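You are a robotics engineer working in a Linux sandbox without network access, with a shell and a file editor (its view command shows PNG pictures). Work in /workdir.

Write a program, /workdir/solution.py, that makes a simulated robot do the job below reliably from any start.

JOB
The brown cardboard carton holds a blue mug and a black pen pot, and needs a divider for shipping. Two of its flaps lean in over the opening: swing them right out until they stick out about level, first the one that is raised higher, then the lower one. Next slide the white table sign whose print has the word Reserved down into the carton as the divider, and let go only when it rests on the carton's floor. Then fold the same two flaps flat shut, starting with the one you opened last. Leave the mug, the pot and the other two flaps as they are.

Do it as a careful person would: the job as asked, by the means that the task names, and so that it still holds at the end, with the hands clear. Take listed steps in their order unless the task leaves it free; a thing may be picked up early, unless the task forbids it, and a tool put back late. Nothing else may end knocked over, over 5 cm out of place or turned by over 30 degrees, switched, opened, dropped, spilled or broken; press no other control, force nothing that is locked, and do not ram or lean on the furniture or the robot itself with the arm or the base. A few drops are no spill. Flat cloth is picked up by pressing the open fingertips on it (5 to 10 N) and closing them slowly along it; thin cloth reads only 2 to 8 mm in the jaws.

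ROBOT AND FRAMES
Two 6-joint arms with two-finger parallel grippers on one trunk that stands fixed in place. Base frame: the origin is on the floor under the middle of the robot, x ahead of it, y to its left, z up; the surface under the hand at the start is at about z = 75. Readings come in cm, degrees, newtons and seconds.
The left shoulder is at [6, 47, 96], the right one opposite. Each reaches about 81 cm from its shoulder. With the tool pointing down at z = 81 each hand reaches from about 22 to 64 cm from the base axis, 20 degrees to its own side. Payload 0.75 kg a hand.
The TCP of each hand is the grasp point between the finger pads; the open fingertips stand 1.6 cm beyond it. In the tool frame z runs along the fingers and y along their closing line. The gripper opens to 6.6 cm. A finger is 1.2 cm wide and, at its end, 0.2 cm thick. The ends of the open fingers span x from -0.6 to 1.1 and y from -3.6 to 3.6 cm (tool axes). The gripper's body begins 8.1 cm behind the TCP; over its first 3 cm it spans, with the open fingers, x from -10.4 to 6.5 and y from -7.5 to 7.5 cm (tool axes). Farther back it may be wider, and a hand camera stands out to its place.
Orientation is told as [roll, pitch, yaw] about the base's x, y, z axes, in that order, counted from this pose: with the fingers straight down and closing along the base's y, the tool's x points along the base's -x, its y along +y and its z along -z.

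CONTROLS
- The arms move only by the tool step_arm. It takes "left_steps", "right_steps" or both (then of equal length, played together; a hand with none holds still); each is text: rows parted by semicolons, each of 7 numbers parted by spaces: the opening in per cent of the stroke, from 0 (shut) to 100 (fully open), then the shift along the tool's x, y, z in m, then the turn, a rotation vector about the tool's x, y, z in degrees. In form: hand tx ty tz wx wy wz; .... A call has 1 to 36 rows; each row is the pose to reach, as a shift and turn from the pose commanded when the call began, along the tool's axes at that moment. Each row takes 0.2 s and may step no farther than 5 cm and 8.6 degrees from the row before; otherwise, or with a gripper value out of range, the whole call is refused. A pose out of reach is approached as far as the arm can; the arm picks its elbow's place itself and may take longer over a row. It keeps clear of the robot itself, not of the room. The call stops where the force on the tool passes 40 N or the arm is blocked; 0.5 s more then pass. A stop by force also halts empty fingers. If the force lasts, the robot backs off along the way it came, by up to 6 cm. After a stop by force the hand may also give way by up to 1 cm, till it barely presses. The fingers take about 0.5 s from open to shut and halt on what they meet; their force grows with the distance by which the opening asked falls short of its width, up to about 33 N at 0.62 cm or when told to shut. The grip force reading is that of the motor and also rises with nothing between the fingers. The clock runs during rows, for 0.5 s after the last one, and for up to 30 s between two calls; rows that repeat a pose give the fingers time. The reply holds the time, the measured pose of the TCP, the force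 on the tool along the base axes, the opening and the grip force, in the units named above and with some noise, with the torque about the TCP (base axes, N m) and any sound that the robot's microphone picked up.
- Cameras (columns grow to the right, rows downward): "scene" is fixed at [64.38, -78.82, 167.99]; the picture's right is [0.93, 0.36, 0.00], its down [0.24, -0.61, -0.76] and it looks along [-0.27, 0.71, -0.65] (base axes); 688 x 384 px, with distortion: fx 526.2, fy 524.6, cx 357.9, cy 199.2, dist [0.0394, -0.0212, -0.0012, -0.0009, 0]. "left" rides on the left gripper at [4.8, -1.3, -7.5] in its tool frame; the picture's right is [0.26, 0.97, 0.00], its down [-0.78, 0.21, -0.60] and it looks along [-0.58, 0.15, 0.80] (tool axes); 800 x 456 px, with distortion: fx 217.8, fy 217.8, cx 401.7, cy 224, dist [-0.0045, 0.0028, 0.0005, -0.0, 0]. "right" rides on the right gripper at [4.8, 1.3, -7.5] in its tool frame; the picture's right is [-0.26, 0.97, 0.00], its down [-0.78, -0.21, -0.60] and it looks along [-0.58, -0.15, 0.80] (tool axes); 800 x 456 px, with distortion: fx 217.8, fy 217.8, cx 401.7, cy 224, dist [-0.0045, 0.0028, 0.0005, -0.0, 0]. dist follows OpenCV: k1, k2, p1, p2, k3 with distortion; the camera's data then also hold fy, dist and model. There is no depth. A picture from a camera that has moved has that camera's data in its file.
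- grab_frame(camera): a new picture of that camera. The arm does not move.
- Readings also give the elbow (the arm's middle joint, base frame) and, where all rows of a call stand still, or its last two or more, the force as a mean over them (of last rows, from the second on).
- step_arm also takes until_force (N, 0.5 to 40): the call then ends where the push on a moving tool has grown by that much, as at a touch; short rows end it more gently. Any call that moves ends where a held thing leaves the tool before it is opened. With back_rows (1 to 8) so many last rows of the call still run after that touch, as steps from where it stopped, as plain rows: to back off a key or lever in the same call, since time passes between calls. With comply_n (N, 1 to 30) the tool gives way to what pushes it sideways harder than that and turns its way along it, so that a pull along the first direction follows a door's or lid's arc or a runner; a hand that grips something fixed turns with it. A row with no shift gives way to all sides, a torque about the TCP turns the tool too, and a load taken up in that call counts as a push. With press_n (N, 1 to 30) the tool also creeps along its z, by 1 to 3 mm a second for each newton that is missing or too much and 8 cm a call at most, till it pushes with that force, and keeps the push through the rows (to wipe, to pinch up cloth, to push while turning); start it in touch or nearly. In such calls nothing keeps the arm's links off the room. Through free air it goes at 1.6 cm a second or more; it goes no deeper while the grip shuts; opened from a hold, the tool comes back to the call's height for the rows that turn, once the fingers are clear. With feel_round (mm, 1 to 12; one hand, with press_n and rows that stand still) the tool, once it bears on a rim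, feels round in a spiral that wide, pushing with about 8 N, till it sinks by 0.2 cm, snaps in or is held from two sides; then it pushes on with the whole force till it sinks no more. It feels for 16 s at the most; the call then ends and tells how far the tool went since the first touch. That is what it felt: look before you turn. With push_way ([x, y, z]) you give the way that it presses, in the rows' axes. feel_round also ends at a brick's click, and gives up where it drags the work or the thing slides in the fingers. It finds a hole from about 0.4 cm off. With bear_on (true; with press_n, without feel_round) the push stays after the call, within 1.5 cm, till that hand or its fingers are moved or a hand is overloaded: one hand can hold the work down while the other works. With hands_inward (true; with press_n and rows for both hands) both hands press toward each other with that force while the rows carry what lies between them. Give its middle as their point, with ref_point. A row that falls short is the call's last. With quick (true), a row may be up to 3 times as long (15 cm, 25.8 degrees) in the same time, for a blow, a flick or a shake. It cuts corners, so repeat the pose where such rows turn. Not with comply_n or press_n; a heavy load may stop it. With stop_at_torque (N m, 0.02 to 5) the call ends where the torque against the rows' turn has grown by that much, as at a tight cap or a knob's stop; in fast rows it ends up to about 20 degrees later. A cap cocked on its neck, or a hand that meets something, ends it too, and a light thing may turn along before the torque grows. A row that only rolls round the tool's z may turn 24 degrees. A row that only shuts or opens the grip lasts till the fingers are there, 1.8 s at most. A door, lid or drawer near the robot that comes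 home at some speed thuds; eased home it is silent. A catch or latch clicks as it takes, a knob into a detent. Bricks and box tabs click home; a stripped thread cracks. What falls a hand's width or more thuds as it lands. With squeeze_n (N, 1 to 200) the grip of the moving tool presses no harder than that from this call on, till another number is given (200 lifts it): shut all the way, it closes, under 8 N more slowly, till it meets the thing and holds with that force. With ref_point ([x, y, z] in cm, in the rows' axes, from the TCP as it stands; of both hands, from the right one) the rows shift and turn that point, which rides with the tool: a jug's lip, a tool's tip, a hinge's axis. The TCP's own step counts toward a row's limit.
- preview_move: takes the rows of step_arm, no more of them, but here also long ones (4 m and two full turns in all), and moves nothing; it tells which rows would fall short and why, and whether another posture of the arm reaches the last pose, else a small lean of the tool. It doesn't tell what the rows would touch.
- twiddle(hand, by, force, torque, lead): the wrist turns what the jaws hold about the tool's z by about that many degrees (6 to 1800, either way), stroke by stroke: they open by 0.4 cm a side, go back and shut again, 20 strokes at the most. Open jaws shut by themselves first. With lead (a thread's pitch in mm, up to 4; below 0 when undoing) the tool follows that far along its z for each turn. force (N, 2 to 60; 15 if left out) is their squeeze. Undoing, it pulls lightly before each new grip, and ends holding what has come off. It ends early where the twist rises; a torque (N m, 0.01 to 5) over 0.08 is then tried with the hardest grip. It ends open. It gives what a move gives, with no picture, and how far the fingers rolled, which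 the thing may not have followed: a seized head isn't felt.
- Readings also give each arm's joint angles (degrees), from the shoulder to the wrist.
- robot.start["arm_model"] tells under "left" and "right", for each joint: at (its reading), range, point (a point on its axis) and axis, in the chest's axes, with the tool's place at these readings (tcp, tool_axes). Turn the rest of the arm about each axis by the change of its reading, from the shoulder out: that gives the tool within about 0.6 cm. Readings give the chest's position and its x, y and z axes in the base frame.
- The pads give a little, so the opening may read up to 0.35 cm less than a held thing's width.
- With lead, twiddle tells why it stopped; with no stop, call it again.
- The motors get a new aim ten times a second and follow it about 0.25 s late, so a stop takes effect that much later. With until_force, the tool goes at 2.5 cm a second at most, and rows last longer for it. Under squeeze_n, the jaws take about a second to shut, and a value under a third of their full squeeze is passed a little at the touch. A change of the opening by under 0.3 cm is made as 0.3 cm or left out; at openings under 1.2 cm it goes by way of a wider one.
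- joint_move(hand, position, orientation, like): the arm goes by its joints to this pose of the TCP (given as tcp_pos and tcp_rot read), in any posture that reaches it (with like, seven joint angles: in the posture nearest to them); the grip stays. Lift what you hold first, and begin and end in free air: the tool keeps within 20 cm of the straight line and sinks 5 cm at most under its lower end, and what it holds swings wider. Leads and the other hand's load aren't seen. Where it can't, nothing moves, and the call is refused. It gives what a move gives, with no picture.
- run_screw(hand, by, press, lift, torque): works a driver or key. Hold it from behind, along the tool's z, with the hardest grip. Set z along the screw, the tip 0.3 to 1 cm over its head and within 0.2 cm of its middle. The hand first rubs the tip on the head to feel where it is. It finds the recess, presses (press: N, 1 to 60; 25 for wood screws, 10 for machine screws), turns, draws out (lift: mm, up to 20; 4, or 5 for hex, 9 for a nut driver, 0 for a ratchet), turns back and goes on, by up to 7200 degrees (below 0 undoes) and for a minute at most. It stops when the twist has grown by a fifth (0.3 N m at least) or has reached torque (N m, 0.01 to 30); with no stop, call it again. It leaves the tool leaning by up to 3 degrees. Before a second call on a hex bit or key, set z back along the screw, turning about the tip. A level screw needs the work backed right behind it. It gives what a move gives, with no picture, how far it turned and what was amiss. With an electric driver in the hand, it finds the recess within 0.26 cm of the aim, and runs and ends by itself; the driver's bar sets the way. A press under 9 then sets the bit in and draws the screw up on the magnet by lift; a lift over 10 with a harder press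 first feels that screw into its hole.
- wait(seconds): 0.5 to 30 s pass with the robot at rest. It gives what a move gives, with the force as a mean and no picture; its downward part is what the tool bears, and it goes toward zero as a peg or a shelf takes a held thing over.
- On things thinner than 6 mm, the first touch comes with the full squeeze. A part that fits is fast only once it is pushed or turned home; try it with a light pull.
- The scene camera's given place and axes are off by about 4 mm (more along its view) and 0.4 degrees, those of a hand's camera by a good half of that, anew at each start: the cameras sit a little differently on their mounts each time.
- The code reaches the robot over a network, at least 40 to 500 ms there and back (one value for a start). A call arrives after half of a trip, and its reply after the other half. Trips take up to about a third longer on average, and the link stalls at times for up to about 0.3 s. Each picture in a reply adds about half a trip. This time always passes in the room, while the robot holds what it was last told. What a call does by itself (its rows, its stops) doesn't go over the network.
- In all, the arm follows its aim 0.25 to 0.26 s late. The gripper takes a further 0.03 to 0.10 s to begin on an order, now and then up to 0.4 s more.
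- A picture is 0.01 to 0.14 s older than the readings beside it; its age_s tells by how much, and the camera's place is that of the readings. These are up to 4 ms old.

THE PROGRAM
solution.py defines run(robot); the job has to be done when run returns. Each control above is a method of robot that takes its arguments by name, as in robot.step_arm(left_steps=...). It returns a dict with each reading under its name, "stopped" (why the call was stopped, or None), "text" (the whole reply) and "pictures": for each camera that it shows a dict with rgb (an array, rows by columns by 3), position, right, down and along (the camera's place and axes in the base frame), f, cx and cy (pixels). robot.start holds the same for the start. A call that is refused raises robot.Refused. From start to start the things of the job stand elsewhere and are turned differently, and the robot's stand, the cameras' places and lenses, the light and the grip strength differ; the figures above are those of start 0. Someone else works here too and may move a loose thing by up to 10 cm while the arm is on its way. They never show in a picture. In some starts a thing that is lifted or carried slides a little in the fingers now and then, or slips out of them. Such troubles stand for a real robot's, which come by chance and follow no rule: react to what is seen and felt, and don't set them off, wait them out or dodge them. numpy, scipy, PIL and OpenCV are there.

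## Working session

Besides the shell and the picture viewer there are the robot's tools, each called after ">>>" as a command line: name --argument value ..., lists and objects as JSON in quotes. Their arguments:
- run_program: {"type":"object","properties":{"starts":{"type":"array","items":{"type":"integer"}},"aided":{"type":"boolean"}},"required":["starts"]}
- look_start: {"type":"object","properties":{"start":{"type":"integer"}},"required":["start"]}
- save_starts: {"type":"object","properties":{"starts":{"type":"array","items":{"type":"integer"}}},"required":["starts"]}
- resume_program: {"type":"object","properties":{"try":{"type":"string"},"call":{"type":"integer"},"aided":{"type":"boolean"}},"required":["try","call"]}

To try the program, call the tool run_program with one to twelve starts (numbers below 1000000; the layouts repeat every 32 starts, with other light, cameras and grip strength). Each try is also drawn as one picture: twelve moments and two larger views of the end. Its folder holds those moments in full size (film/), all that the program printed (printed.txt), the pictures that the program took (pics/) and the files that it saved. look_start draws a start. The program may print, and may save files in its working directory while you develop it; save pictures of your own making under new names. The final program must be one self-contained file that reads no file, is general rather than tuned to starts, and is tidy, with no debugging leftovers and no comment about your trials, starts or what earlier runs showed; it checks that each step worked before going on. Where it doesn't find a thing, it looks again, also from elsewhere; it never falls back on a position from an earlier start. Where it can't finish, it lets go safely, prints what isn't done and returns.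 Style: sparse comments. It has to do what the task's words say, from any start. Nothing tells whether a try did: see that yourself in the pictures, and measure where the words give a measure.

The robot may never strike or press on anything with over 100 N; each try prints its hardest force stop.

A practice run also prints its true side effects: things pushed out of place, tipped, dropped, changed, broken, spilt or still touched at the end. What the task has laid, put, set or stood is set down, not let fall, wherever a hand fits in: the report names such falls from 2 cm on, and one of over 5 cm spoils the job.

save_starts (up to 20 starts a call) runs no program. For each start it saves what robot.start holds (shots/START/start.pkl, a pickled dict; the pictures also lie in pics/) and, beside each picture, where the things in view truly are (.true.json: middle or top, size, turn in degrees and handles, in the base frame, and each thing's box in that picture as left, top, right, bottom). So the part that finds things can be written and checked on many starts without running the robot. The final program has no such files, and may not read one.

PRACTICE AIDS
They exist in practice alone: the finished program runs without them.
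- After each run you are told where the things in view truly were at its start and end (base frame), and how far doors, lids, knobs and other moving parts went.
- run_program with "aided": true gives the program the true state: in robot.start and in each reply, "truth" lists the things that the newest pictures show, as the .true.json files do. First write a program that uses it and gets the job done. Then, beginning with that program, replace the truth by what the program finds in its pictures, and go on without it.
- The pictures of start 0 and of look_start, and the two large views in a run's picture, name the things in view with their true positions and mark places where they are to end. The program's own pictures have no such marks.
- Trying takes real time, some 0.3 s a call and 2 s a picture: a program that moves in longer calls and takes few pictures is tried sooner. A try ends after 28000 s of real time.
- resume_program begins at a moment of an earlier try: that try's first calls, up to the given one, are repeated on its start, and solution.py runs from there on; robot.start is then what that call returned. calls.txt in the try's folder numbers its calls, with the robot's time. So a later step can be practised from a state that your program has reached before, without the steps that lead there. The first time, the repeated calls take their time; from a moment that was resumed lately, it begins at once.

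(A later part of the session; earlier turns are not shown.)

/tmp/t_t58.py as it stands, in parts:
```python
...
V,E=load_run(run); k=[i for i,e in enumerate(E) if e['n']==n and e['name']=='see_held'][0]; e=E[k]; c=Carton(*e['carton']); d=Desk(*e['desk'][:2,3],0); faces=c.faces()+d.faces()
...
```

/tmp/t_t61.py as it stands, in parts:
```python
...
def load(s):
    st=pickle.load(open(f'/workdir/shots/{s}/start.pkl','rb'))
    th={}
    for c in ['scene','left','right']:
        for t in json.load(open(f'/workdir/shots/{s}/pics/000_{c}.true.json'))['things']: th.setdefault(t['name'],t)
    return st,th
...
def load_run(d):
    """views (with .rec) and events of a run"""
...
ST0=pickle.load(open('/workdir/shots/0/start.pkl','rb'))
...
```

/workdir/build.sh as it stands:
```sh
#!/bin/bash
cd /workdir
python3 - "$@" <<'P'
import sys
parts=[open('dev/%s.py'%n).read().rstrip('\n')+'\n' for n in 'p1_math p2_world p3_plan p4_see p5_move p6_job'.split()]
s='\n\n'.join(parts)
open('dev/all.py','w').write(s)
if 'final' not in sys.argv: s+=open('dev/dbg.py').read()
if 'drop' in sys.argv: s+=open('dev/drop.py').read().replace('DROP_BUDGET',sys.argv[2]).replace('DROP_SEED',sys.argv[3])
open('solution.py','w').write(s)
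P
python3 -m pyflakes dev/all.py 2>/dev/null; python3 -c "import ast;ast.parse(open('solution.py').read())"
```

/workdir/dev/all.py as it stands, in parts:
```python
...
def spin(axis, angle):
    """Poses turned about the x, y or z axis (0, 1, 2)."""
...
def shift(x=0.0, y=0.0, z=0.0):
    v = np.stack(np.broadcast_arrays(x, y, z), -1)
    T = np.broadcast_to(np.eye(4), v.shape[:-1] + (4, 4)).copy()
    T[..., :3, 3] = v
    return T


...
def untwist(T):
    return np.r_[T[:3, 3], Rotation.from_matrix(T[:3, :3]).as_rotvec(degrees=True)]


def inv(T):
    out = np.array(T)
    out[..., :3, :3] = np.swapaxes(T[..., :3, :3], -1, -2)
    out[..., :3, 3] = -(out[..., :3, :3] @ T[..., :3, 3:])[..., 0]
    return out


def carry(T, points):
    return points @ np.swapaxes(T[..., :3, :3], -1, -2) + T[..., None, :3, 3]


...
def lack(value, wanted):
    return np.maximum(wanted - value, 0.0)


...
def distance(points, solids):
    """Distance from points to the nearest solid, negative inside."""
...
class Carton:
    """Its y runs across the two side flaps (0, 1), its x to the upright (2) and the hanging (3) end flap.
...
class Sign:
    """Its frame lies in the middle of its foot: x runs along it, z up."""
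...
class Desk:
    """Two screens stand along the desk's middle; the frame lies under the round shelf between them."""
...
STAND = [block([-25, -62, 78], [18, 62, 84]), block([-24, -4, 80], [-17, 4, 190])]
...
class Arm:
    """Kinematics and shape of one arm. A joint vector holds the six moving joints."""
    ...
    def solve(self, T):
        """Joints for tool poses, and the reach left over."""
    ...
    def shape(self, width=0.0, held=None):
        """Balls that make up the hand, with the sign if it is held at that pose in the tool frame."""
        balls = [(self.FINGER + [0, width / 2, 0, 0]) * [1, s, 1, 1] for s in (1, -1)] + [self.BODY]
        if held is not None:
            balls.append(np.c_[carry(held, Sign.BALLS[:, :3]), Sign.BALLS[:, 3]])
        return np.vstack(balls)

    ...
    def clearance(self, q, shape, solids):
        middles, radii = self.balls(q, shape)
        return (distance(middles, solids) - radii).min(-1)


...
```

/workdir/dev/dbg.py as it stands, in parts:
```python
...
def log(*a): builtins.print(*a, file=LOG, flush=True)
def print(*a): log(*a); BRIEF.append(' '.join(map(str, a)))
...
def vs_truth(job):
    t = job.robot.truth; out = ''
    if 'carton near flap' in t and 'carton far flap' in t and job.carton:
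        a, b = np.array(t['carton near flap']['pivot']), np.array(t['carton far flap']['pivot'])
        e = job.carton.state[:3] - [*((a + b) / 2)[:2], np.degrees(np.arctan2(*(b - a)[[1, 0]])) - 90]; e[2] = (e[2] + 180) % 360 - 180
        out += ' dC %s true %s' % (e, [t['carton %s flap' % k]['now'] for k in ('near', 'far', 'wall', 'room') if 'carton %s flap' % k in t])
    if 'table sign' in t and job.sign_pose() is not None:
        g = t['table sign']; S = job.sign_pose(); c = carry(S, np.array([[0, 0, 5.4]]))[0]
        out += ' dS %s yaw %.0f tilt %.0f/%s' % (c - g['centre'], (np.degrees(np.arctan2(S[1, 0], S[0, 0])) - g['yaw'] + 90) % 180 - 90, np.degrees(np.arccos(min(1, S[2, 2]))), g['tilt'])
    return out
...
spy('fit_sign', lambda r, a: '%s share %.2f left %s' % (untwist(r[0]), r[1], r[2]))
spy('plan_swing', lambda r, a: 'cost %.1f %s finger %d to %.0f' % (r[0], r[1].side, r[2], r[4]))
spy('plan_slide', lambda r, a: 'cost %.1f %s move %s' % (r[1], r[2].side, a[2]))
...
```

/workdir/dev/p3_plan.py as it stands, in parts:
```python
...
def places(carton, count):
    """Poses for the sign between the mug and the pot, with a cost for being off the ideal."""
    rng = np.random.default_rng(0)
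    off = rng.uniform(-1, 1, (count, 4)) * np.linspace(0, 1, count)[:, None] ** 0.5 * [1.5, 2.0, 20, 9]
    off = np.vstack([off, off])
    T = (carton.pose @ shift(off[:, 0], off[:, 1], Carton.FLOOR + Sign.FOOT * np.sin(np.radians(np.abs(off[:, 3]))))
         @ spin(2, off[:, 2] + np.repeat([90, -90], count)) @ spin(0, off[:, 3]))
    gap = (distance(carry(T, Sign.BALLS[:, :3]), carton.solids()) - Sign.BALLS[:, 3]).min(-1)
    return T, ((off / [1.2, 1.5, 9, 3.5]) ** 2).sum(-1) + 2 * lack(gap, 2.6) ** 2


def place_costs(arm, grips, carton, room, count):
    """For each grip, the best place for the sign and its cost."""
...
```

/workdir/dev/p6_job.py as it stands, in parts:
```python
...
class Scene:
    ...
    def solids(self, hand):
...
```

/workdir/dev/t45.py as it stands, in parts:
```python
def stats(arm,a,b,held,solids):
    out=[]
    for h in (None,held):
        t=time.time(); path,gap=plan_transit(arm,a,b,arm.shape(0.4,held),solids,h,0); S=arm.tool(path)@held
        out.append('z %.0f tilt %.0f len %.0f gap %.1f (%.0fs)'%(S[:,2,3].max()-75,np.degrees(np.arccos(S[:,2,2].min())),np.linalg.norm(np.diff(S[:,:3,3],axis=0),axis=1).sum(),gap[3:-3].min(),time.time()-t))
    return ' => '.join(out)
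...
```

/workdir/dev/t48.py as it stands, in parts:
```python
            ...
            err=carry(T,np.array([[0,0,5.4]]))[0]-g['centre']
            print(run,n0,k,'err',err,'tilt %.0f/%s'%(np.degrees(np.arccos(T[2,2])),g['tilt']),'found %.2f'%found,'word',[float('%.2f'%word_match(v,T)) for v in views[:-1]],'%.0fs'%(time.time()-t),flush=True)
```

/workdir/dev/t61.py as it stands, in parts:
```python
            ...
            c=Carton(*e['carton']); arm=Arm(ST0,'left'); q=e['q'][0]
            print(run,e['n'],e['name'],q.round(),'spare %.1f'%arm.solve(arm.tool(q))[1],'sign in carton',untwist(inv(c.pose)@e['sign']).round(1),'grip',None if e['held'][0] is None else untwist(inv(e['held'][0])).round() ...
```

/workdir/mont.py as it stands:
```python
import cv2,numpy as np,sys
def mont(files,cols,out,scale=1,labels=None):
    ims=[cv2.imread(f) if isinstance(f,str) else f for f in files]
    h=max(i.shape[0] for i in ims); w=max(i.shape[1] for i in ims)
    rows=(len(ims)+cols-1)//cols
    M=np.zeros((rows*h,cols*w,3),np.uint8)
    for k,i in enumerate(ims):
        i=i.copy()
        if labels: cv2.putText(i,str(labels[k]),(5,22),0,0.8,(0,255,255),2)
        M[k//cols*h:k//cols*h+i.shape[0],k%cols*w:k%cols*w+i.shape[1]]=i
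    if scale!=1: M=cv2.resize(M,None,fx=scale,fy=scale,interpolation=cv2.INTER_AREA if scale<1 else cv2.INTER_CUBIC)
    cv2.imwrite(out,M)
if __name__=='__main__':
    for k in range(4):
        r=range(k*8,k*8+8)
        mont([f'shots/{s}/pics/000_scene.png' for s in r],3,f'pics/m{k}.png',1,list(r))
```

```bash
cd /workdir; cat > /tmp/fin.py <<'E'
import pickle,glob,sys,numpy as np,re
for d in sorted(glob.glob('runs/02[4-9]_*')+glob.glob('runs/03*')):
    try: V,E=pickle.load(open(d+'/log.pkl','rb'))
    except Exception as e: continue
    ev=[e for e in E if e['name']=='set_down']
    if not ev: continue
    e=ev[-1]
    k=E.index(e)
    t=E[min(k+1,len(E)-1)]['truth']
    t=e['truth']
    a,b=np.array(t['carton near flap']['pivot']),np.array(t['carton far flap']['pivot'])
    c=(a+b)/2; yaw=np.degrees(np.arctan2(*(b-a)[[1,0]]))-90
    g=t['table sign']; r=np.radians(yaw)
    v=np.array(g['centre'])-c
    loc=[v[0]*np.cos(r)+v[1]*np.sin(r),-v[0]*np.sin(r)+v[1]*np.cos(r)]
    L=[l for l in open(d+'/log.txt') if 'place_costs' in l]
    print(d[5:], 'off %5.1f %5.1f yaw %4.0f'%(*loc,(g['yaw']-yaw)%180-90), 'C',np.round(c[:2]), L[-1].split()[1:], 'ho',sum(x['name']=='hand_over' for x in E))
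E
python3 /tmp/fin.py
```

```text
024_start100 off   0.3  -0.7 yaw   -0 C [39. -5.] ['left', '0.4'] ho 0
024_start101 off  -0.1  -0.4 yaw   -1 C [ 38. -19.] ['right', '0.4'] ho 1
024_start96 off  -0.0   0.6 yaw   -1 C [42.  6.] ['left', '0.3'] ho 0
024_start97 off   0.5  -1.2 yaw    1 C [ 43. -14.] ['right', '0.1'] ho 1
024_start98 off   0.1  -0.0 yaw    1 C [52. -1.] ['right', '0.1'] ho 1
024_start99 off   0.5  -1.0 yaw    1 C [ 40. -10.] ['left', '1.7'] ho 0
025_start102 off  -0.0   0.1 yaw   -8 C [57. -4.] ['right', '1.8'] ho 1
025_start103 off  -0.6   0.4 yaw    1 C [55. -1.] ['right', '0.3'] ho 1
025_start104 off  -0.1   0.2 yaw    1 C [ 43. -19.] ['right', '0.3'] ho 1
025_start105 off  -0.3   0.2 yaw    1 C [41. -8.] ['right', '0.2'] ho 1
025_start106 off  -0.0  -0.0 yaw    0 C [ 48. -24.] ['right', '0.1'] ho 1
025_start107 off   0.2  -0.4 yaw    1 C [ 44. -20.] ['right', '0.0'] ho 1
026_start108 off   0.3  -0.2 yaw   -0 C [ 54. -20.] ['right', '0.2'] ho 1
026_start110 off   0.6  -0.7 yaw    2 C [46. -4.] ['right', '0.5'] ho 1
026_start111 off  -0.7   0.2 yaw   -4 C [ 56. -12.] ['right', '1.4'] ho 1
026_start112 off   1.0   0.6 yaw   -1 C [ 44. -19.] ['right', '1.0'] ho 1
026_start113 off   0.1  -1.7 yaw    4 C [ 42. -27.] ['right', '2.3'] ho 0
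026_start114 off   0.1  -0.5 yaw    1 C [ 48. -19.] ['right', '0.3'] ho 1
027_start109 off   0.2  -0.4 yaw   -0 C [ 39. -15.] ['right', '0.3'] ho 1
027_start115 off   0.0  -2.1 yaw   -4 C [56. -4.] ['left', '3.5'] ho 0
027_start116 off   0.0   0.4 yaw    1 C [ 45. -13.] ['right', '0.1'] ho 1
027_start117 off   0.6  -0.7 yaw    0 C [37. -1.] ['left', '0.3'] ho 0
027_start118 off  -0.2   1.2 yaw    5 C [ 48. -16.] ['right', '2.5'] ho 0
027_start119 off  -0.7  -0.6 yaw   -0 C [53. -0.] ['left', '3.5'] ho 0
028_start121 off   0.5   1.3 yaw    3 C [45. -0.] ['left', '0.6'] ho 0
028_start122 off   0.1   0.6 yaw    1 C [ 43. -13.] ['right', '0.3'] ho 1
028_start123 off  -0.3  -0.4 yaw    6 C [ 56. -14.] ['right', '2.1'] ho 1
028_start124 off  -0.2  -0.1 yaw    1 C [51.  2.] ['left', '0.4'] ho 0
028_start126 off  -0.4  -0.1 yaw   -1 C [ 42. -28.] ['right', '0.3'] ho 1
028_start127 off   1.1   1.1 yaw   -1 C [ 56. -19.] ['right', '0.5'] ho 1
030_start109 off  -0.3   0.9 yaw    2 C [ 40. -15.] ['right', '0.3'] ho 1
030_start115 off   0.6  -3.0 yaw   16 C [56. -5.] ['left', '10.9'] ho 0
030_start120 off   0.1  -0.1 yaw   -0 C [ 40. -19.] ['right', '0.3'] ho 1
030_start125 off  -0.1  -1.4 yaw    2 C [ 47. -10.] ['left', '2.6'] ho 1
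030_start136 off  -0.1  -0.2 yaw    0 C [ 43. -18.] ['right', '0.0'] ho 1
030_start99 off  -0.5   0.1 yaw    0 C [ 40. -10.] ['left', '0.1'] ho 0
```

```bash
cd /workdir; grep -n "place_costs\|pick\|take\|see_held\|set_down\|fit_sign" runs/030_start115/log.txt | tail -22 | cut -c1-220; echo; grep -n "place_costs\|pick\|take\|see_held\|set_down" runs/027_start115/log.txt | tail -14 | cut -c1-220; cat t.sh; ls dev
```

```text
13:        fit_sign [ 44.3  25.   75.   -0.   -0.  108.4] share 0.85 left [0.7 0.6 0.  0.1 0.1 0.7]
14:        fit_sign [ 44.2  26.   75.    0.   -0.  107.8] share 0.85 left [0.5 0.5 0.  0.1 0.1 1.1]
15:        fit_sign [ 44.4  25.4  75.    0.   -0.  107.8] share 0.85 left [0.4 0.5 0.  0.1 0.1 1.2]
48:        place_costs left 7.9
49:        place_costs right 36.9
50:        fit_sign [ 44.3  26.   75.    0.   -0.  107.7] share 0.86 left [0.5 0.5 0.  0.1 0.1 1.3]
51:        fit_sign [ 44.3  26.   75.    0.   -0.  107.8] share 0.86 left [0.5 0.5 0.  0.1 0.1 1.3]
56:  92  299s take()  C [ 56.9  -4.1  37.3  99.9  98.3   0.1 127.8] dC [0.7 0.7 0.6] true [99.6, 99.7, 3.0, 128.6] dS [0.6 2.3 0. ] yaw -0 tilt 0/0 [13s 355MB]
57:  95  305s pick()  C [ 56.9  -4.1  37.3  99.9  98.3   0.1 127.8] dC [0.7 0.7 0.6] true [99.6, 99.0, 3.0, 128.6] dS [-0.4  1.9 -0.1] yaw -0 tilt 1/0 [25s 355MB]
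58:        place_costs left 3.1
59:        fit_sign [ 41.   35.7  78.6   0.1  -1.4 107.8] share 0.90 left [0.4 0.4 0.5 1.2 1.1 1.1]
60:  99  313s see_held()  C [ 56.9  -4.1  37.3  99.9  98.3   0.1 127.8] dC [0.7 0.7 0.6] true [99.6, 99.0, 3.0, 128.6] dS [-0.   1.5  0.4] yaw -0 tilt 1/0 [12s 355MB]
61:        place_costs left 11.4
63:        place_costs left 10.9
65: 119  353s set_down()  C [ 56.9  -4.1  37.3  99.9  98.3   0.1 127.8] dC [0.7 0.7 0.6] true [99.7, 99.1, 3.0, 128.6] dS [-0.2  1.8 -0.4] yaw 1 tilt 0/0 [37s 355MB]

48:        place_costs left 8.0
49:        place_costs right 39.2
59:  97  304s take()  C [ 56.9  -4.2  37.7  96.8  97.5   0.4 127.8] dC [0.7 0.9 1. ] true [98.1, 97.9, 3.0, 128.6] dS [ 0.7  0.7 -0. ] yaw -0 tilt 0/0 [11s 333MB]
60: 100  311s pick()  C [ 56.9  -4.2  37.7  96.8  97.5   0.4 127.8] dC [0.7 0.9 1. ] true [98.1, 97.3, 3.0, 128.6] dS [0.2 0.8 0. ] yaw -0 tilt 1/1 [19s 333MB]
61:        place_costs left 3.2
65: 112  334s see_held()  C [ 56.9  -4.2  37.7  96.8  97.5   0.4 127.8] dC [0.7 0.9 1. ] true [98.1, 97.3, 3.0, 128.6] dS [-0.1  0.8 -0.8] yaw 1 tilt 1/0 [38s 333MB]
66:        place_costs left 3.2
68:        place_costs left 3.5
70: 132  375s set_down()  C [ 56.9  -4.2  37.7  96.8  97.5   0.4 127.8] dC [1.  0.3 0.2] true [99.7, 98.0, 3.1, 128.8] dS [ 0.9  0.7 -0.4] yaw -1 tilt 0/0 [47s 333MB]
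#!/bin/bash
cd /workdir; cat dev/p1_math.py dev/p2_world.py dev/p3_plan.py dev/p4_see.py dev/p5_move.py dev/p6_job.py dev/util.py dev/$1.py > /tmp/t_$1.py; python3 /tmp/t_$1.py "${@:2}"
all.py
base.py
brief.sh
cams.pkl
dbg.py
desks.pkl
drop.py
e1.py
e2.py
e3.py
e4.py
handerr.pkl
kin.py
p1_math.py
p2_world.py
p3_plan.py
p4_see.py
p5_move.py
p6_job.py
strips.pkl
t10.py
t11.py
t12.py
t13.py
t14.py
t15.py
t16.py
t17.py
t18.py
t19.py
t2.py
t20.py
t21.py
t22.py
t23.py
t24.py
t25.py
t26.py
t27.py
t28.py
t28b.py
t29.py
t3.py
t30.py
t31.py
t32.py
t33.py
t34.py
t35.py
t36.py
t37.py
t38.py
t39.py
t4.py
t40.py
t41.py
t42.py
t43.py
t44.py
t45.py
t46.py
t47.py
t48.py
t49.py
t5.py
t50.py
t51.py
t52.py
t53.py
t54.py
t55.py
t56.py
t57.py
t58.py
t59.py
t59b.py
t6.py
t60.py
t60b.py
t61.py
t7.py
t8.py
t9.py
t_kin.py
util.py
```

View /workdir/runs/030_start115/film.png

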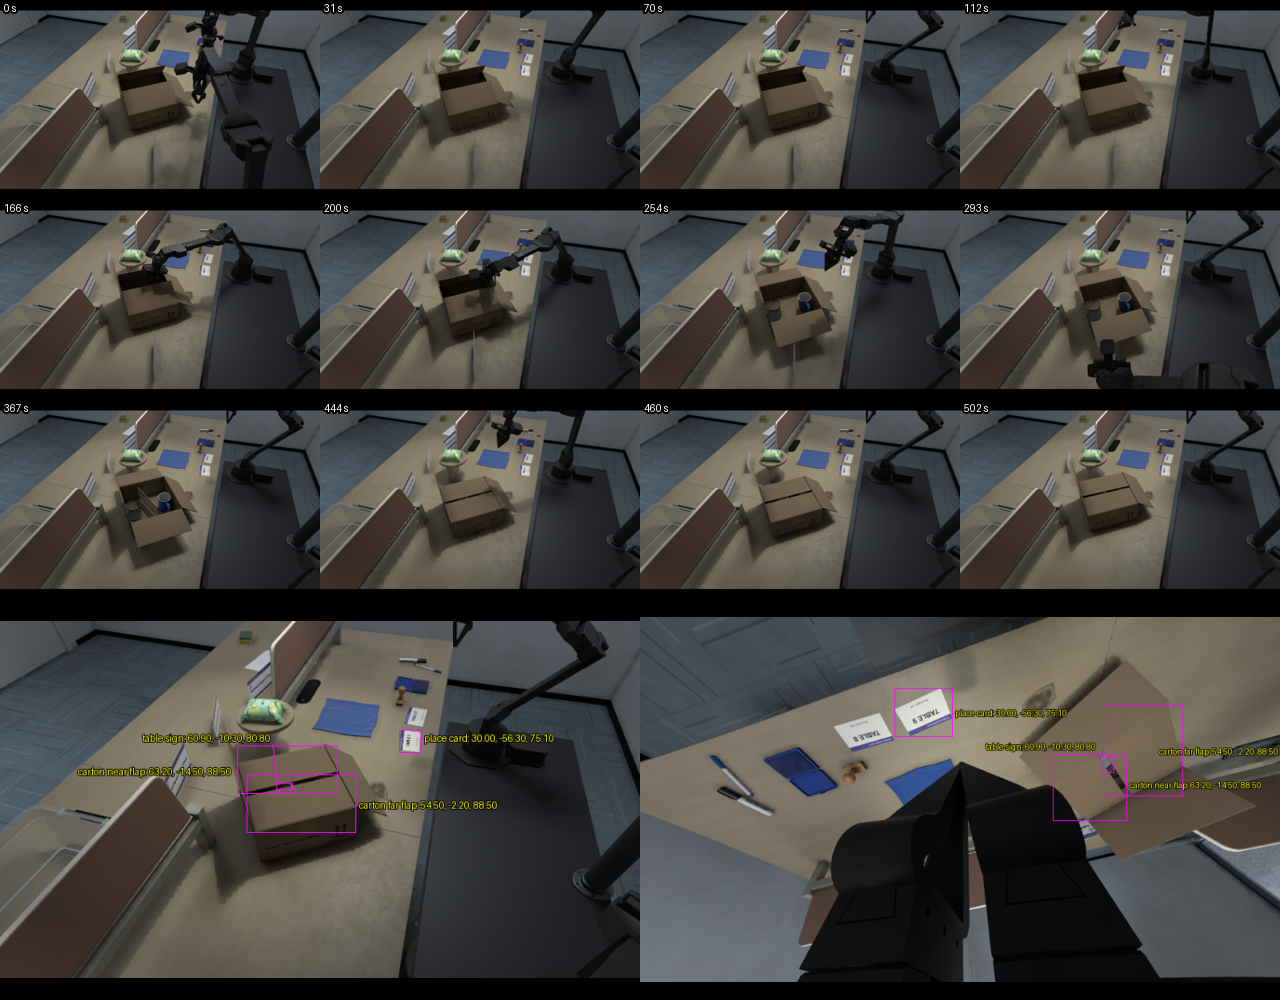

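```bash
cd /workdir; cat dev/util.py | head -60; sed -n 1,40p dev/t58.py
```

```text
import pickle,json,sys
sys.path.insert(0,'/workdir')
from mont import mont
def load(s):
    st=pickle.load(open(f'/workdir/shots/{s}/start.pkl','rb'))
    th={}
    for c in ['scene','left','right']:
        for t in json.load(open(f'/workdir/shots/{s}/pics/000_{c}.true.json'))['things']: th.setdefault(t['name'],t)
    return st,th
def true_carton(th):
    a,b=np.array(th['carton near flap']['pivot']),np.array(th['carton far flap']['pivot'])
    c=(a+b)/2; y=b-a
    yaw=np.degrees(np.arctan2(y[1],y[0]))-90
    if 'open carton' in th: c=(c+th['open carton']['centre'])/2
    return np.array([c[0],c[1],(yaw+180)%360-180])
def proj(pic,P):
    v=P-pic['position']; x=v@pic['right']/(v@pic['along']); y=v@pic['down']/(v@pic['along'])
    k1,k2,p1,p2,k3=pic['dist']; r=x*x+y*y; f=1+k1*r+k2*r*r
    return np.stack([pic['f']*(x*f+2*p1*x*y+p2*(r+2*x*x))+pic['cx'],pic['fy']*(y*f+p1*(r+2*y*y)+2*p2*x*y)+pic['cy']],-1)
def bright(rgb,g=0.7): return (255*(rgb[...,::-1]/255.)**g).astype(np.uint8)
def draw(view,lines,faces,pose=None,col=(0,255,0),im=None):
    im=bright(view.rgb).copy() if im is None else im
    pose=view.pose if pose is None else pose
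    P,_=dots(lines,24); at,d=view.pixels(P,pose); ok=in_sight(P,pose[:3,3],faces)&(d>2)
    for p in at[ok]: cv2.circle(im,tuple(int(round(v*16)) for v in p),10,col,-1,cv2.LINE_AA,4)
    return im
import glob,os
def load_run(d):
    """views (with .rec) and events of a run"""
    V,E=pickle.load(open(f'/workdir/runs/{d}/log.pkl','rb'))
    calls=[l.split() for l in open(f'/workdir/runs/{d}/calls.txt') if l[0].isdigit()]
    grabs=[int(c[0]) for c in calls if c[-1]=='grab_frame']
    pics=[p for p in sorted(glob.glob(f'/workdir/runs/{d}/pics/*.png')) if not os.path.basename(p).startswith('000')]
    assert len(pics)==len(grabs),(len(pics),len(grabs))
    for v in V:
        v['file']=pics[grabs.index(v['n'])]; assert v['cam'] in v['file'][-12:]
    return V,E
ST0=pickle.load(open('/workdir/shots/0/start.pkl','rb'))
def make_view(v,start=None):
    j=json.load(open(v['file'][:-4]+'.json')); j['rgb']=cv2.imread(v['file'])[...,::-1].copy()
    view=View(j,(1,1),v['pose'].copy()); view.doubt=v['doubt']; view.hand=None if v['cam']=='scene' else v['cam']
    for side,q,w in zip(('left','right'),v['q'],v['width']):
        a=Arm(start or ST0,side); view.hide(*a.balls(q,a.shape(w)))
    return view
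np.set_printoptions(linewidth=200, precision=1, suppress=True)
import time
desks=pickle.load(open('dev/desks.pkl','rb')); desks[24]=np.array([80.,-36.,0]); desks[25]=np.array([84.7,-11.3,0]); desks[24]=np.array([74.7,-41.3,0])
for _k in range(32): desks[_k]=np.r_[np.round((desks[_k][:2]-[74.7,-41.3])/5)*5+[74.7,-41.3],0]
def true_sign(th):
    g=th['table sign']; return on_desk(np.array([*g['centre'][:2],g['yaw']]))
def real_sign(s):
    for c in ['scene','left','right']:
        for t in json.load(open(f'/workdir/shots/{s}/pics/000_{c}.true.json'))['things']:
            if t['name']=='table sign' and t['centre'][0]<desks[s][0]: return on_desk(np.array([*t['centre'][:2],t['yaw']]))
def layout(s):
    st,th=load(s); return st,[Arm(st,'left'),Arm(st,'right')],Carton(*true_carton(th),-35,-60,3,128),Desk(*desks[s]),real_sign(s)
run=sys.argv[1]; n=int(sys.argv[2])
V,E=load_run(run); k=[i for i,e in enumerate(E) if e['n']==n and e['name']=='see_held'][0]; e=E[k]; c=Carton(*e['carton']); d=Desk(*e['desk'][:2,3],0); faces=c.faces()+d.faces()
vs=[v for v in V if E[k-1]['n']<v['n']<=n]; ims=[]
for v in vs[-4:]:
    w=make_view(v); im=draw(w,sign_outline(e['sign'],faces)[0],faces,col=(0,0,255)); im=draw(w,sign_outline(v['sign'],faces)[0],faces,im=im); im[w.free==0]//=2
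    at=w.pixels(carry(v['sign'],np.array([[0,0,5.]])))[0][0].astype(int); x=np.clip(at[0]-150,0,w.size[0]-300); y=np.clip(at[1]-90,0,w.size[1]-180)
    ims.append(cv2.resize(im[y:y+180,x:x+300],(750,450),interpolation=cv2.INTER_CUBIC))
while len(ims)<4: ims.append(0*ims[0])
cv2.imwrite('/tmp/m.png',np.vstack([np.hstack(ims[:2]),np.hstack(ims[2:])]))
```

```bash
cd /workdir; cat > dev/t62.py <<'E'
for run in sys.argv[1:]:
    V,E=load_run(run); e=[e for e in E if e['name']=='see_held'][-1]
    k=[i for i,h in enumerate(e['held']) if h is not None][0]; held=e['held'][k]
    c=Carton(*e['carton']); d=Desk(*e['desk'][:2,3],0); room=STAND+d.solids()
    arm=Arm(ST0,['left','right'][k])
    print(run,'grip',untwist(inv(held)))
    for W in ([1.2,1.5,9,3.5],[1.2,1.5,6,3.5],[1.2,2,5,3.5],[1.2,2,5,5]):
        def places(carton,count):
            rng = np.random.default_rng(0)
            off = rng.uniform(-1, 1, (count, 4)) * np.linspace(0, 1, count)[:, None] ** 0.5 * [1.5, 2.0, 20, 9]
            off = np.vstack([off, off])
            T = (carton.pose @ shift(off[:, 0], off[:, 1], Carton.FLOOR + Sign.FOOT * np.sin(np.radians(np.abs(off[:, 3]))))
                 @ spin(2, off[:, 2] + np.repeat([90, -90], count)) @ spin(0, off[:, 3]))
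            gap = (distance(carry(T, Sign.BALLS[:, :3]), carton.solids()) - Sign.BALLS[:, 3]).min(-1)
            return T, ((off / W) ** 2).sum(-1) + 2 * lack(gap, 2.6) ** 2
        T,cost=place_costs(arm,inv(held)[None],c,room,3000)
        L=inv(c.pose)@T[0]; q,sp=arm.solve(T[0]@inv(held))
        print(W,'cost %.1f'%cost[0],'at',L[:3,3],'yaw %.0f'%(np.degrees(np.arctan2(L[1,0],L[0,0]))%180-90),'tilt %.0f'%np.degrees(np.arccos(L[2,2])),'spare %.1f'%sp,q,'gap %.1f'%arm.clearance(q,arm.shape(2.0),c.solids()+room))
E
./t.sh t62 030_start115 027_start115 027_start119 025_start102
```

```text
030_start115 grip [   4.5    0.2    7.9 -167.9   -0.2   61.9]
[1.2, 1.5, 9, 3.5] cost 10.9 at [ 0.5 -1.6  0.5] yaw 16 tilt 2 spare 4.0 [ 48.1  55.5  53.  -14.8  32.6  20.7] gap 1.0
[1.2, 1.5, 6, 3.5] cost 13.1 at [ 0.8 -1.8  0.6] yaw 9 tilt 6 spare 4.0 [47.  55.3 53.2 -9.9 31.5  7.5] gap 1.0
[1.2, 2, 5, 3.5] cost 13.1 at [ 0.2 -1.8  0.4] yaw -5 tilt 0 spare 3.5 [ 41.   56.7  50.6  21.   35.5 -29.8] gap 0.7
[1.2, 2, 5, 5] cost 12.1 at [ 0.8 -1.8  0.6] yaw 9 tilt 6 spare 4.0 [47.  55.3 53.2 -9.9 31.5  7.5] gap 1.0
027_start115 grip [  3.9  -0.1   8.7 168.9  -0.5 -61.3]
[1.2, 1.5, 9, 3.5] cost 3.5 at [ 0.2 -1.8  0.4] yaw -5 tilt 0 spare 2.7 [ 41.4  58.4  45.5  16.7  38.6 -25.9] gap 1.4
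[1.2, 1.5, 6, 3.5] cost 3.6 at [ 0.1 -1.7  0.5] yaw 0 tilt 2 spare 3.0 [ 42.3  57.2  47.6  13.   36.5 -17.1] gap 1.3
[1.2, 2, 5, 3.5] cost 3.1 at [ 0.1 -1.7  0.5] yaw 0 tilt 2 spare 3.0 [ 42.3  57.2  47.6  13.   36.5 -17.1] gap 1.3
[1.2, 2, 5, 5] cost 2.8 at [-0.  -1.8  0.5] yaw -1 tilt 3 spare 2.8 [ 41.7  58.   46.1  15.8  38.  -19.9] gap 1.4
027_start119 grip [  2.5   0.4   8.6 176.5  -2.3 -32. ]
[1.2, 1.5, 9, 3.5] cost 3.5 at [-0.5  1.   0.5] yaw 2 tilt 2 spare 1.8 [ 40.   58.2  39.4  14.5  67.2 -53.2] gap 1.5
[1.2, 1.5, 6, 3.5] cost 3.6 at [-0.5  1.   0.5] yaw 2 tilt 2 spare 1.8 [ 40.   58.2  39.4  14.5  67.2 -53.2] gap 1.5
[1.2, 2, 5, 3.5] cost 3.4 at [-0.5  1.   0.5] yaw 2 tilt 2 spare 1.8 [ 40.   58.2  39.4  14.5  67.2 -53.2] gap 1.5
[1.2, 2, 5, 5] cost 2.8 at [-0.1  1.2  0.6] yaw 1 tilt 5 spare 2.5 [ 40.3  55.6  44.5  13.4  62.9 -55.6] gap 1.4
025_start102 grip [  -7.8   -0.6    8.9 -176.6    3.4  -18.5]
[1.2, 1.5, 9, 3.5] cost 1.8 at [-0.4 -0.4  0.5] yaw -6 tilt 2 spare 2.5 [ 31.3  54.6  44.2   9.6  73.7 129.7] gap 1.9
[1.2, 1.5, 6, 3.5] cost 2.0 at [-0.4 -0.6  0.5] yaw -4 tilt 2 spare 2.3 [ 30.9  55.3  43.    9.9  74.7 127.5] gap 1.9
[1.2, 2, 5, 3.5] cost 2.1 at [-0.4 -0.6  0.5] yaw -4 tilt 2 spare 2.3 [ 30.9  55.3  43.    9.9  74.7 127.5] gap 1.9
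[1.2, 2, 5, 5] cost 1.6 at [-0.4 -0.6  0.6] yaw -3 tilt 4 spare 2.8 [ 31.3  53.6  46.    9.1  72.1 126.8] gap 2.0
```

```bash
cd /workdir; cp -r dev dev_bak_030; sed -i 's|(off / \[1.2, 1.5, 9, 3.5\])|(off / [1.2, 1.6, 7, 3.5])|' dev/p3_plan.py; grep -n "off / \[" dev/p3_plan.py; ./build.sh final; wc -l solution.py; grep -n -i "truth\|open(\|pickle\|debug\|start [0-9]" solution.py; awk 'length>135' solution.py | wc -l
```

```text
265:    return T, ((off / [1.2, 1.6, 7, 3.5]) ** 2).sum(-1) + 2 * lack(gap, 2.6) ** 2
1873 solution.py
0
```

>>> run_program --starts '[200,205,209,211,216,219]'

```text
start 200: the program ran to its end; ended at 603 s after 230 calls; force stops 0; side effects: none; picture: runs/031_start200/film.png
truly, at the start (base frame, cm): carton near flap middle [42.5, -17.6, 94.0], turned to -35.1 degrees (shut -90.0, open 104.0); carton far flap middle [55.7, -30.9, 91.9], turned to -60.2 degrees (shut -90.0, open 72.0); table sign middle [47.8, 9.8, 80.4], turned -37.0 degrees; carton wall flap middle [39.5, -35.3, 96.6], turned to 3.0 degrees (shut -90.0, open 3.0); pen pot middle [43.1, -31.7, 80.3], turned -135.0 degrees; open carton middle [49.8, -25.0, 82.0], turned -135.0 degrees; wet wipes pack middle [69.3, -45.5, 92.6]
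truly, at the end (base frame, cm): carton near flap middle [43.9, -19.8, 88.5], turned to -90.0 degrees (shut -90.0, open 104.0); carton far flap middle [54.8, -30.1, 88.5], turned to -90.0 degrees (shut -90.0, open 72.0); table sign middle [49.1, -24.4, 80.8], turned -43.0 degrees; carton wall flap middle [39.4, -35.5, 96.6], turned to 3.1 degrees (shut -90.0, open 3.0)
truly, parts that move: carton near flap turns from -90 (shut) to 104 (open) degrees: -35.1 at the start, -90 to 98.5 on the way, -90 at the end; carton far flap turns from -90 (shut) to 72 (open) degrees: -60.2 at the start, -90 to 98.8 on the way, -90 at the end; carton wall flap turns from -90 (shut) to 3 (open) degrees: 3 at the start, 3 to 3.1 on the way, 3.1 at the end; carton room flap turns from -90 (shut) to 128 (open) degrees: 128.2 at the start, 128.2 to 129.4 on the way, 129.4 at the end; right cable flap turns from 0 (shut) to 100 (open) degrees: -0 at the start, -0 to -0 on the way, -0 at the end

start 205: the program ran to its end; ended at 856 s after 276 calls; force stops 0; side effects: none; picture: runs/031_start205/film.png
truly, at the start (base frame, cm): carton near flap middle [59.5, -21.1, 94.0], turned to -35.1 degrees (shut -90.0, open 104.0); carton far flap middle [41.6, -15.3, 91.9], turned to -60.2 degrees (shut -90.0, open 72.0); table sign middle [39.9, 30.5, 80.4], turned -17.0 degrees; carton wall flap middle [54.1, -4.1, 96.6], turned to 3.0 degrees (shut -90.0, open 3.0); carton room flap middle [43.6, -36.1, 85.0], turned to 128.2 degrees (shut -90.0, open 128.0); open carton middle [49.6, -17.9, 82.0], turned 72.0 degrees; mug middle [44.9, -26.4, 80.1], turned 162.0 degrees
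truly, at the end (base frame, cm): carton near flap middle [55.6, -20.4, 88.5], turned to -90.0 degrees (shut -90.0, open 104.0); carton far flap middle [41.6, -15.0, 88.5], turned to -90.0 degrees (shut -90.0, open 72.0); table sign middle [48.3, -16.7, 80.8], turned -22.0 degrees; carton room flap middle [41.7, -35.4, 84.8], turned to 130.3 degrees (shut -90.0, open 128.0); place card middle [25.0, -51.2, 75.1], turned -85.0 degrees
truly, parts that move: carton near flap turns from -90 (shut) to 104 (open) degrees: -35.1 at the start, -90 to 98.2 on the way, -90 at the end; carton far flap turns from -90 (shut) to 72 (open) degrees: -60.2 at the start, -90 to 96.9 on the way, -90 at the end; carton wall flap turns from -90 (shut) to 3 (open) degrees: 3 at the start, 3 to 3.2 on the way, 3.2 at the end; carton room flap turns from -90 (shut) to 128 (open) degrees: 128.2 at the start, 128.2 to 130.3 on the way, 130.3 at the end; back leaf of the table 9 card turns from 0 (shut) to 180 (open) degrees: -0 at the start, -0 to -0 on the way, -0 at the end; back leaf of the table 8 card turns from 0 (shut) to 180 (open) degrees: -0 at the start, -0 to -0 on the way, -0 at the end; right cable flap turns from 0 (shut) to 100 (open) degrees: -0 at the start, -0 to -0 on the way, -0 at the end

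start 209: the program ran to its end; ended at 754 s after 250 calls; force stops 0; side effects: none; picture: runs/031_start209/film.png
truly, at the start (base frame, cm): carton near flap middle [61.7, -34.5, 94.0], turned to -35.1 degrees (shut -90.0, open 104.0); carton far flap middle [43.1, -32.1, 91.9], turned to -60.2 degrees (shut -90.0, open 72.0); table sign middle [43.4, 11.4, 80.4], turned -150.0 degrees; carton room flap middle [48.9, -52.2, 85.0], turned to 128.2 degrees (shut -90.0, open 128.0); carton wall flap middle [53.3, -18.8, 96.6], turned to 3.0 degrees (shut -90.0, open 3.0); mug middle [48.4, -42.4, 80.1], turned 173.0 degrees; open carton middle [51.4, -33.2, 82.0], turned 83.0 degrees
truly, at the end (base frame, cm): carton near flap middle [58.9, -35.3, 88.5], turned to -90.0 degrees (shut -90.0, open 104.0); carton far flap middle [44.1, -32.9, 88.5], turned to -90.0 degrees (shut -90.0, open 72.0); carton room flap middle [48.4, -52.9, 84.9], turned to 129.8 degrees (shut -90.0, open 128.0)
truly, parts that move: carton near flap turns from -90 (shut) to 104 (open) degrees: -35.1 at the start, -90 to 98.7 on the way, -90 at the end; carton far flap turns from -90 (shut) to 72 (open) degrees: -60.2 at the start, -90 to 96.2 on the way, -90 at the end; carton room flap turns from -90 (shut) to 128 (open) degrees: 128.2 at the start, 128.2 to 129.8 on the way, 129.8 at the end; carton wall flap turns from -90 (shut) to 3 (open) degrees: 3 at the start, 3 to 3.1 on the way, 3.1 at the end; back leaf of the table 9 card turns from 0 (shut) to 180 (open) degrees: -0 at the start, -0 to -0 on the way, -0 at the end

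start 211: the program ran to its end; ended at 615 s after 206 calls; force stops 1, the hardest at 40 N; side effects: none; picture: runs/031_start211/film.png
truly, at the start (base frame, cm): carton near flap middle [64.8, -17.2, 94.0], turned to -35.1 degrees (shut -90.0, open 104.0); carton far flap middle [54.0, -1.8, 91.9], turned to -60.2 degrees (shut -90.0, open 72.0); table sign middle [43.7, 23.8, 80.4], turned 109.0 degrees; rubber stamp middle [38.0, -82.0, 78.9], turned -90.0 degrees; place card middle [30.0, -73.3, 75.1], turned -92.0 degrees; place card middle [30.0, -56.3, 75.1], turned -85.0 degrees; carton room flap middle [43.1, -19.8, 85.0], turned to 128.2 degrees (shut -90.0, open 128.0); ink pad middle [31.4, -97.0, 75.6], turned -90.0 degrees; ink pad lid middle [38.9, -97.0, 75.5], turned to 178.0 degrees (shut 0.0, open 178.0); microfibre cloth middle [56.8, -64.8, 75.3], its own corners [[69.6, -76.2, 75.3], [68.4, -52.9, 75.4], [44.8, -53.9, 75.3], [45.9, -77.2, 75.3]], 100% lying open; open carton middle [58.8, -8.7, 82.0], turned 35.0 degrees; carton wall flap middle [70.7, -0.3, 96.6], turned to 3.0 degrees (shut -90.0, open 3.0)
truly, at the end (base frame, cm): carton near flap middle [63.0, -14.1, 88.5], turned to -90.0 degrees (shut -90.0, open 104.0); carton far flap middle [54.3, -1.8, 88.5], turned to -90.0 degrees (shut -90.0, open 72.0); table sign middle [60.3, -10.2, 80.8], turned 133.0 degrees; place card middle [30.0, -56.3, 75.1], turned -85.0 degrees
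truly, parts that move: carton near flap turns from -90 (shut) to 104 (open) degrees: -35.1 at the start, -90 to 99.1 on the way, -90 at the end; carton far flap turns from -90 (shut) to 72 (open) degrees: -60.2 at the start, -90 to 99.1 on the way, -90 at the end; carton room flap turns from -90 (shut) to 128 (open) degrees: 128.2 at the start, 128.2 to 129.4 on the way, 129.4 at the end; ink pad lid turns from 0 (shut) to 178 (open) degrees: 178 at the start, 178 to 178 on the way, 178 at the end; carton wall flap turns from -90 (shut) to 3 (open) degrees: 3 at the start, 3 to 3.1 on the way, 3.1 at the end
Setback: the left arm was stopped: stopped in row 2 (left hand): the force on the tool passed its limit at 40 N (the readings are from after the stop); the commanded pose is now the measured one.

start 216: the program ran to its end; ended at 760 s after 269 calls; force stops 0; side effects: none; picture: runs/031_start216/film.png
truly, at the start (base frame, cm): carton near flap middle [59.2, -38.5, 94.0], turned to -35.1 degrees (shut -90.0, open 104.0); carton far flap middle [40.4, -38.4, 91.9], turned to -60.2 degrees (shut -90.0, open 72.0); table sign middle [35.4, 14.7, 80.4], turned 179.0 degrees; carton wall flap middle [48.9, -23.9, 96.6], turned to 3.0 degrees (shut -90.0, open 3.0); open carton middle [48.8, -38.5, 82.0], turned 90.0 degrees; carton room flap middle [48.7, -57.7, 85.0], turned to 128.2 degrees (shut -90.0, open 128.0); mug middle [47.0, -48.0, 80.1], turned 180.0 degrees
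truly, at the end (base frame, cm): carton near flap middle [55.9, -38.3, 88.5], turned to -90.0 degrees (shut -90.0, open 104.0); carton far flap middle [40.9, -37.9, 88.5], turned to -90.0 degrees (shut -90.0, open 72.0); table sign middle [47.6, -36.8, 80.8], turned 179.0 degrees; carton room flap middle [47.9, -57.1, 84.8], turned to 130.2 degrees (shut -90.0, open 128.0); carton wall flap middle [48.8, -23.5, 96.6], turned to 3.1 degrees (shut -90.0, open 3.0)
truly, parts that move: carton near flap turns from -90 (shut) to 104 (open) degrees: -35.1 at the start, -90 to 98.3 on the way, -90 at the end; carton far flap turns from -90 (shut) to 72 (open) degrees: -60.2 at the start, -90 to 97.6 on the way, -90 at the end; carton wall flap turns from -90 (shut) to 3 (open) degrees: 3 at the start, 3 to 3.2 on the way, 3.1 at the end; carton room flap turns from -90 (shut) to 128 (open) degrees: 128.2 at the start, 128.2 to 130.2 on the way, 130.2 at the end; left cable flap turns from 0 (shut) to 100 (open) degrees: -0 at the start, -0 to -0 on the way, -0 at the end; back leaf of the table 9 card turns from 0 (shut) to 180 (open) degrees: -0 at the start, -0 to -0 on the way, -0 at the end

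start 219: the program ran to its end; ended at 567 s after 190 calls; force stops 0; side effects: none; picture: runs/031_start219/film.png
truly, at the start (base frame, cm): carton near flap middle [64.0, -24.6, 94.0], turned to -35.1 degrees (shut -90.0, open 104.0); carton far flap middle [53.2, -9.2, 91.9], turned to -60.2 degrees (shut -90.0, open 72.0); table sign middle [54.4, 27.5, 80.4], turned 7.0 degrees; carton room flap middle [42.3, -27.1, 85.0], turned to 128.2 degrees (shut -90.0, open 128.0); mug middle [49.2, -20.1, 80.1], turned 125.0 degrees; open carton middle [58.0, -16.1, 82.0], turned 35.0 degrees; carton wall flap middle [69.9, -7.7, 96.6], turned to 3.0 degrees (shut -90.0, open 3.0)
truly, at the end (base frame, cm): carton near flap middle [62.5, -22.4, 88.5], turned to -90.0 degrees (shut -90.0, open 104.0); carton far flap middle [54.1, -10.0, 88.5], turned to -90.0 degrees (shut -90.0, open 72.0); table sign middle [58.9, -16.7, 80.8], turned 129.0 degrees; place card middle [30.4, -54.0, 75.1], turned -85.0 degrees; carton room flap middle [42.5, -27.0, 84.9], turned to 129.1 degrees (shut -90.0, open 128.0)
truly, parts that move: carton near flap turns from -90 (shut) to 104 (open) degrees: -35.1 at the start, -90 to 100.5 on the way, -90 at the end; carton far flap turns from -90 (shut) to 72 (open) degrees: -60.2 at the start, -90 to 99.1 on the way, -90 at the end; carton room flap turns from -90 (shut) to 128 (open) degrees: 128.2 at the start, 128.2 to 129.1 on the way, 129.1 at the end; carton wall flap turns from -90 (shut) to 3 (open) degrees: 3 at the start, 3 to 3.1 on the way, 3 at the end; back leaf of the table 9 card turns from 0 (shut) to 180 (open) degrees: -0 at the start, -0 to -0 on the way, -0 at the end
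```

View /workdir/runs/031_start209/film.png

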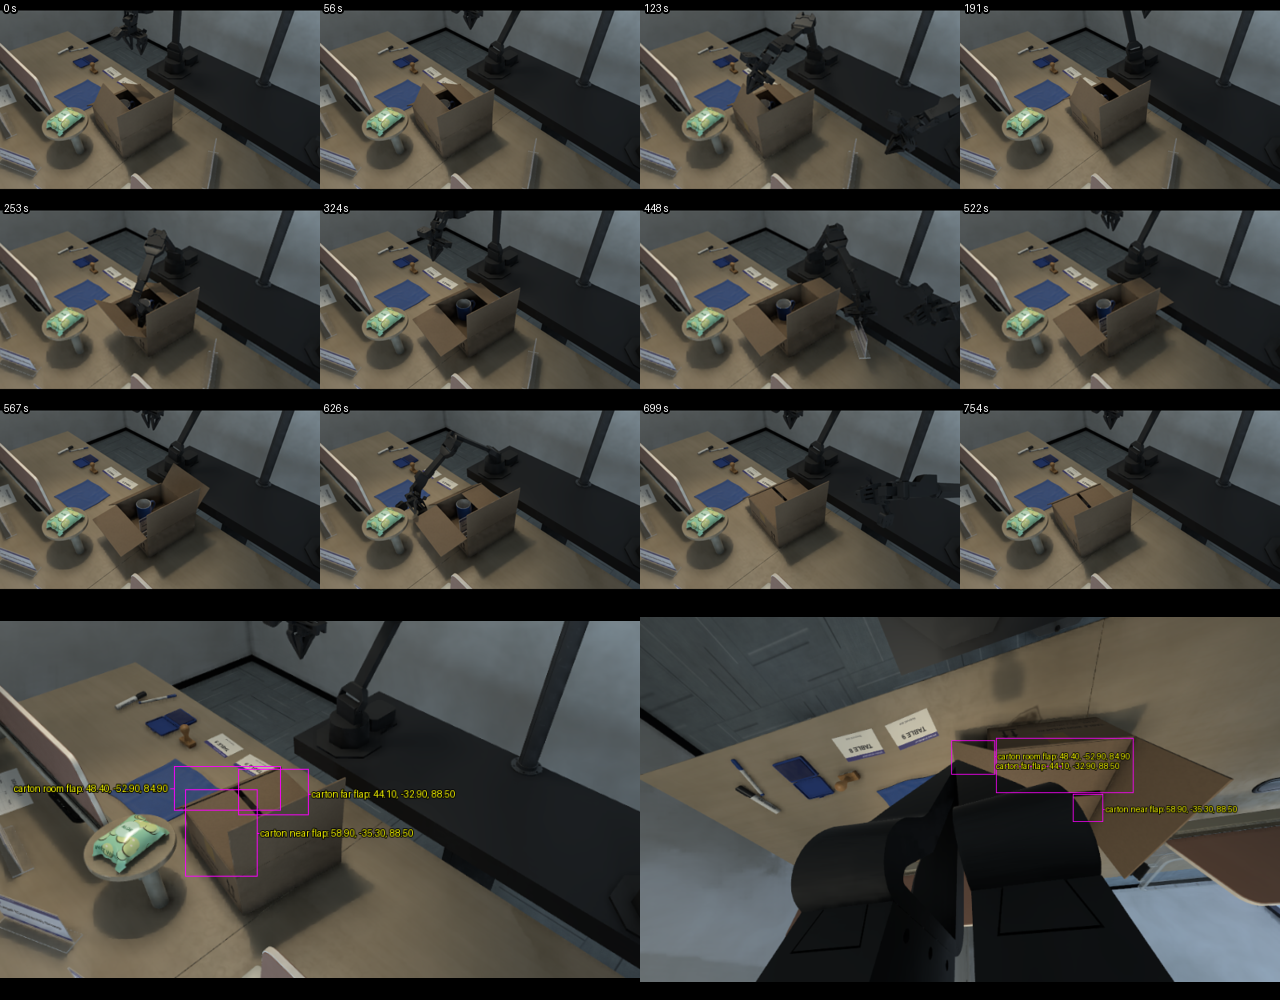

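```bash
cd /workdir; head -c 600 runs/031_start211/calls.txt; echo; grep -n -i "stop\|joint_move" runs/031_start211/calls.txt | head; ls runs/031_start211 runs/031_start211/film; ls runs/031_start211/pics | wc -l
```

```text
1 1.0 s joint_move
2 7.8 s step_arm
3 14.3 s step_arm
4 15.6 s step_arm
5 16.7 s joint_move
6 22.8 s step_arm
7 23.3 s grab_frame
8 29.3 s grab_frame
9 33.3 s step_arm
10 35.2 s step_arm
11 35.6 s grab_frame
12 43.9 s step_arm
13 45.4 s step_arm
14 45.8 s grab_frame
15 54.1 s step_arm
16 55.6 s step_arm
17 56.0 s grab_frame
18 63.2 s step_arm
19 63.7 s grab_frame
20 70.9 s step_arm
21 72.4 s step_arm
22 74.3 s step_arm
23 74.7 s grab_frame
24 80.8 s step_arm
25 82.3 s step_arm
26 82.7 s grab_frame
27 92.7 s step_arm
28 95.0 s step_arm
29 96.5 s step_arm
30 97.0 s grab_frame
31 106.1 s step_arm
1:1 1.0 s joint_move
5:5 16.7 s joint_move
111:111 347.5 s joint_move
runs/031_start211:
calls.txt
film
film.png
pics
printed.txt
solution.py

runs/031_start211/film:
00_0s.png
01_35s.png
02_81s.png
03_152s.png
04_192s.png
05_258s.png
06_322s.png
07_423s.png
08_474s.png
09_526s.png
10_570s.png
11_615s.png
136
```

```bash
cd /workdir; sed -n 100,135p runs/031_start211/calls.txt | tr '\n' ';'; echo; cp solution.py final_031.py; cat > solution.py <<'E'
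def run(robot):
    print(robot.start['text'][:1500])
E
```

```text
100 311.4 s step_arm;101 318.6 s step_arm;102 320.1 s step_arm;103 320.5 s grab_frame;104 321.2 s grab_frame;105 322.1 s grab_frame;106 329.6 s step_arm;107 339.8 s step_arm;108 343.3 s step_arm;109 344.7 s step_arm;110 346.3 s step_arm;111 347.5 s joint_move;112 352.4 s step_arm;113 354.0 s step_arm;114 354.4 s grab_frame;115 355.0 s grab_frame;116 363.7 s step_arm;117 365.2 s step_arm;118 365.6 s grab_frame;119 366.3 s grab_frame;120 367.2 s grab_frame;121 373.0 s step_arm;122 379.2 s step_arm;123 380.5 s step_arm;124 381.8 s step_arm;125 383.1 s step_arm;126 385.2 s step_arm;127 386.5 s step_arm;128 387.9 s step_arm;129 389.3 s step_arm;130 390.6 s step_arm;131 392.0 s step_arm;132 393.3 s step_arm;133 394.7 s step_arm;134 396.0 s step_arm;135 397.9 s step_arm;
```

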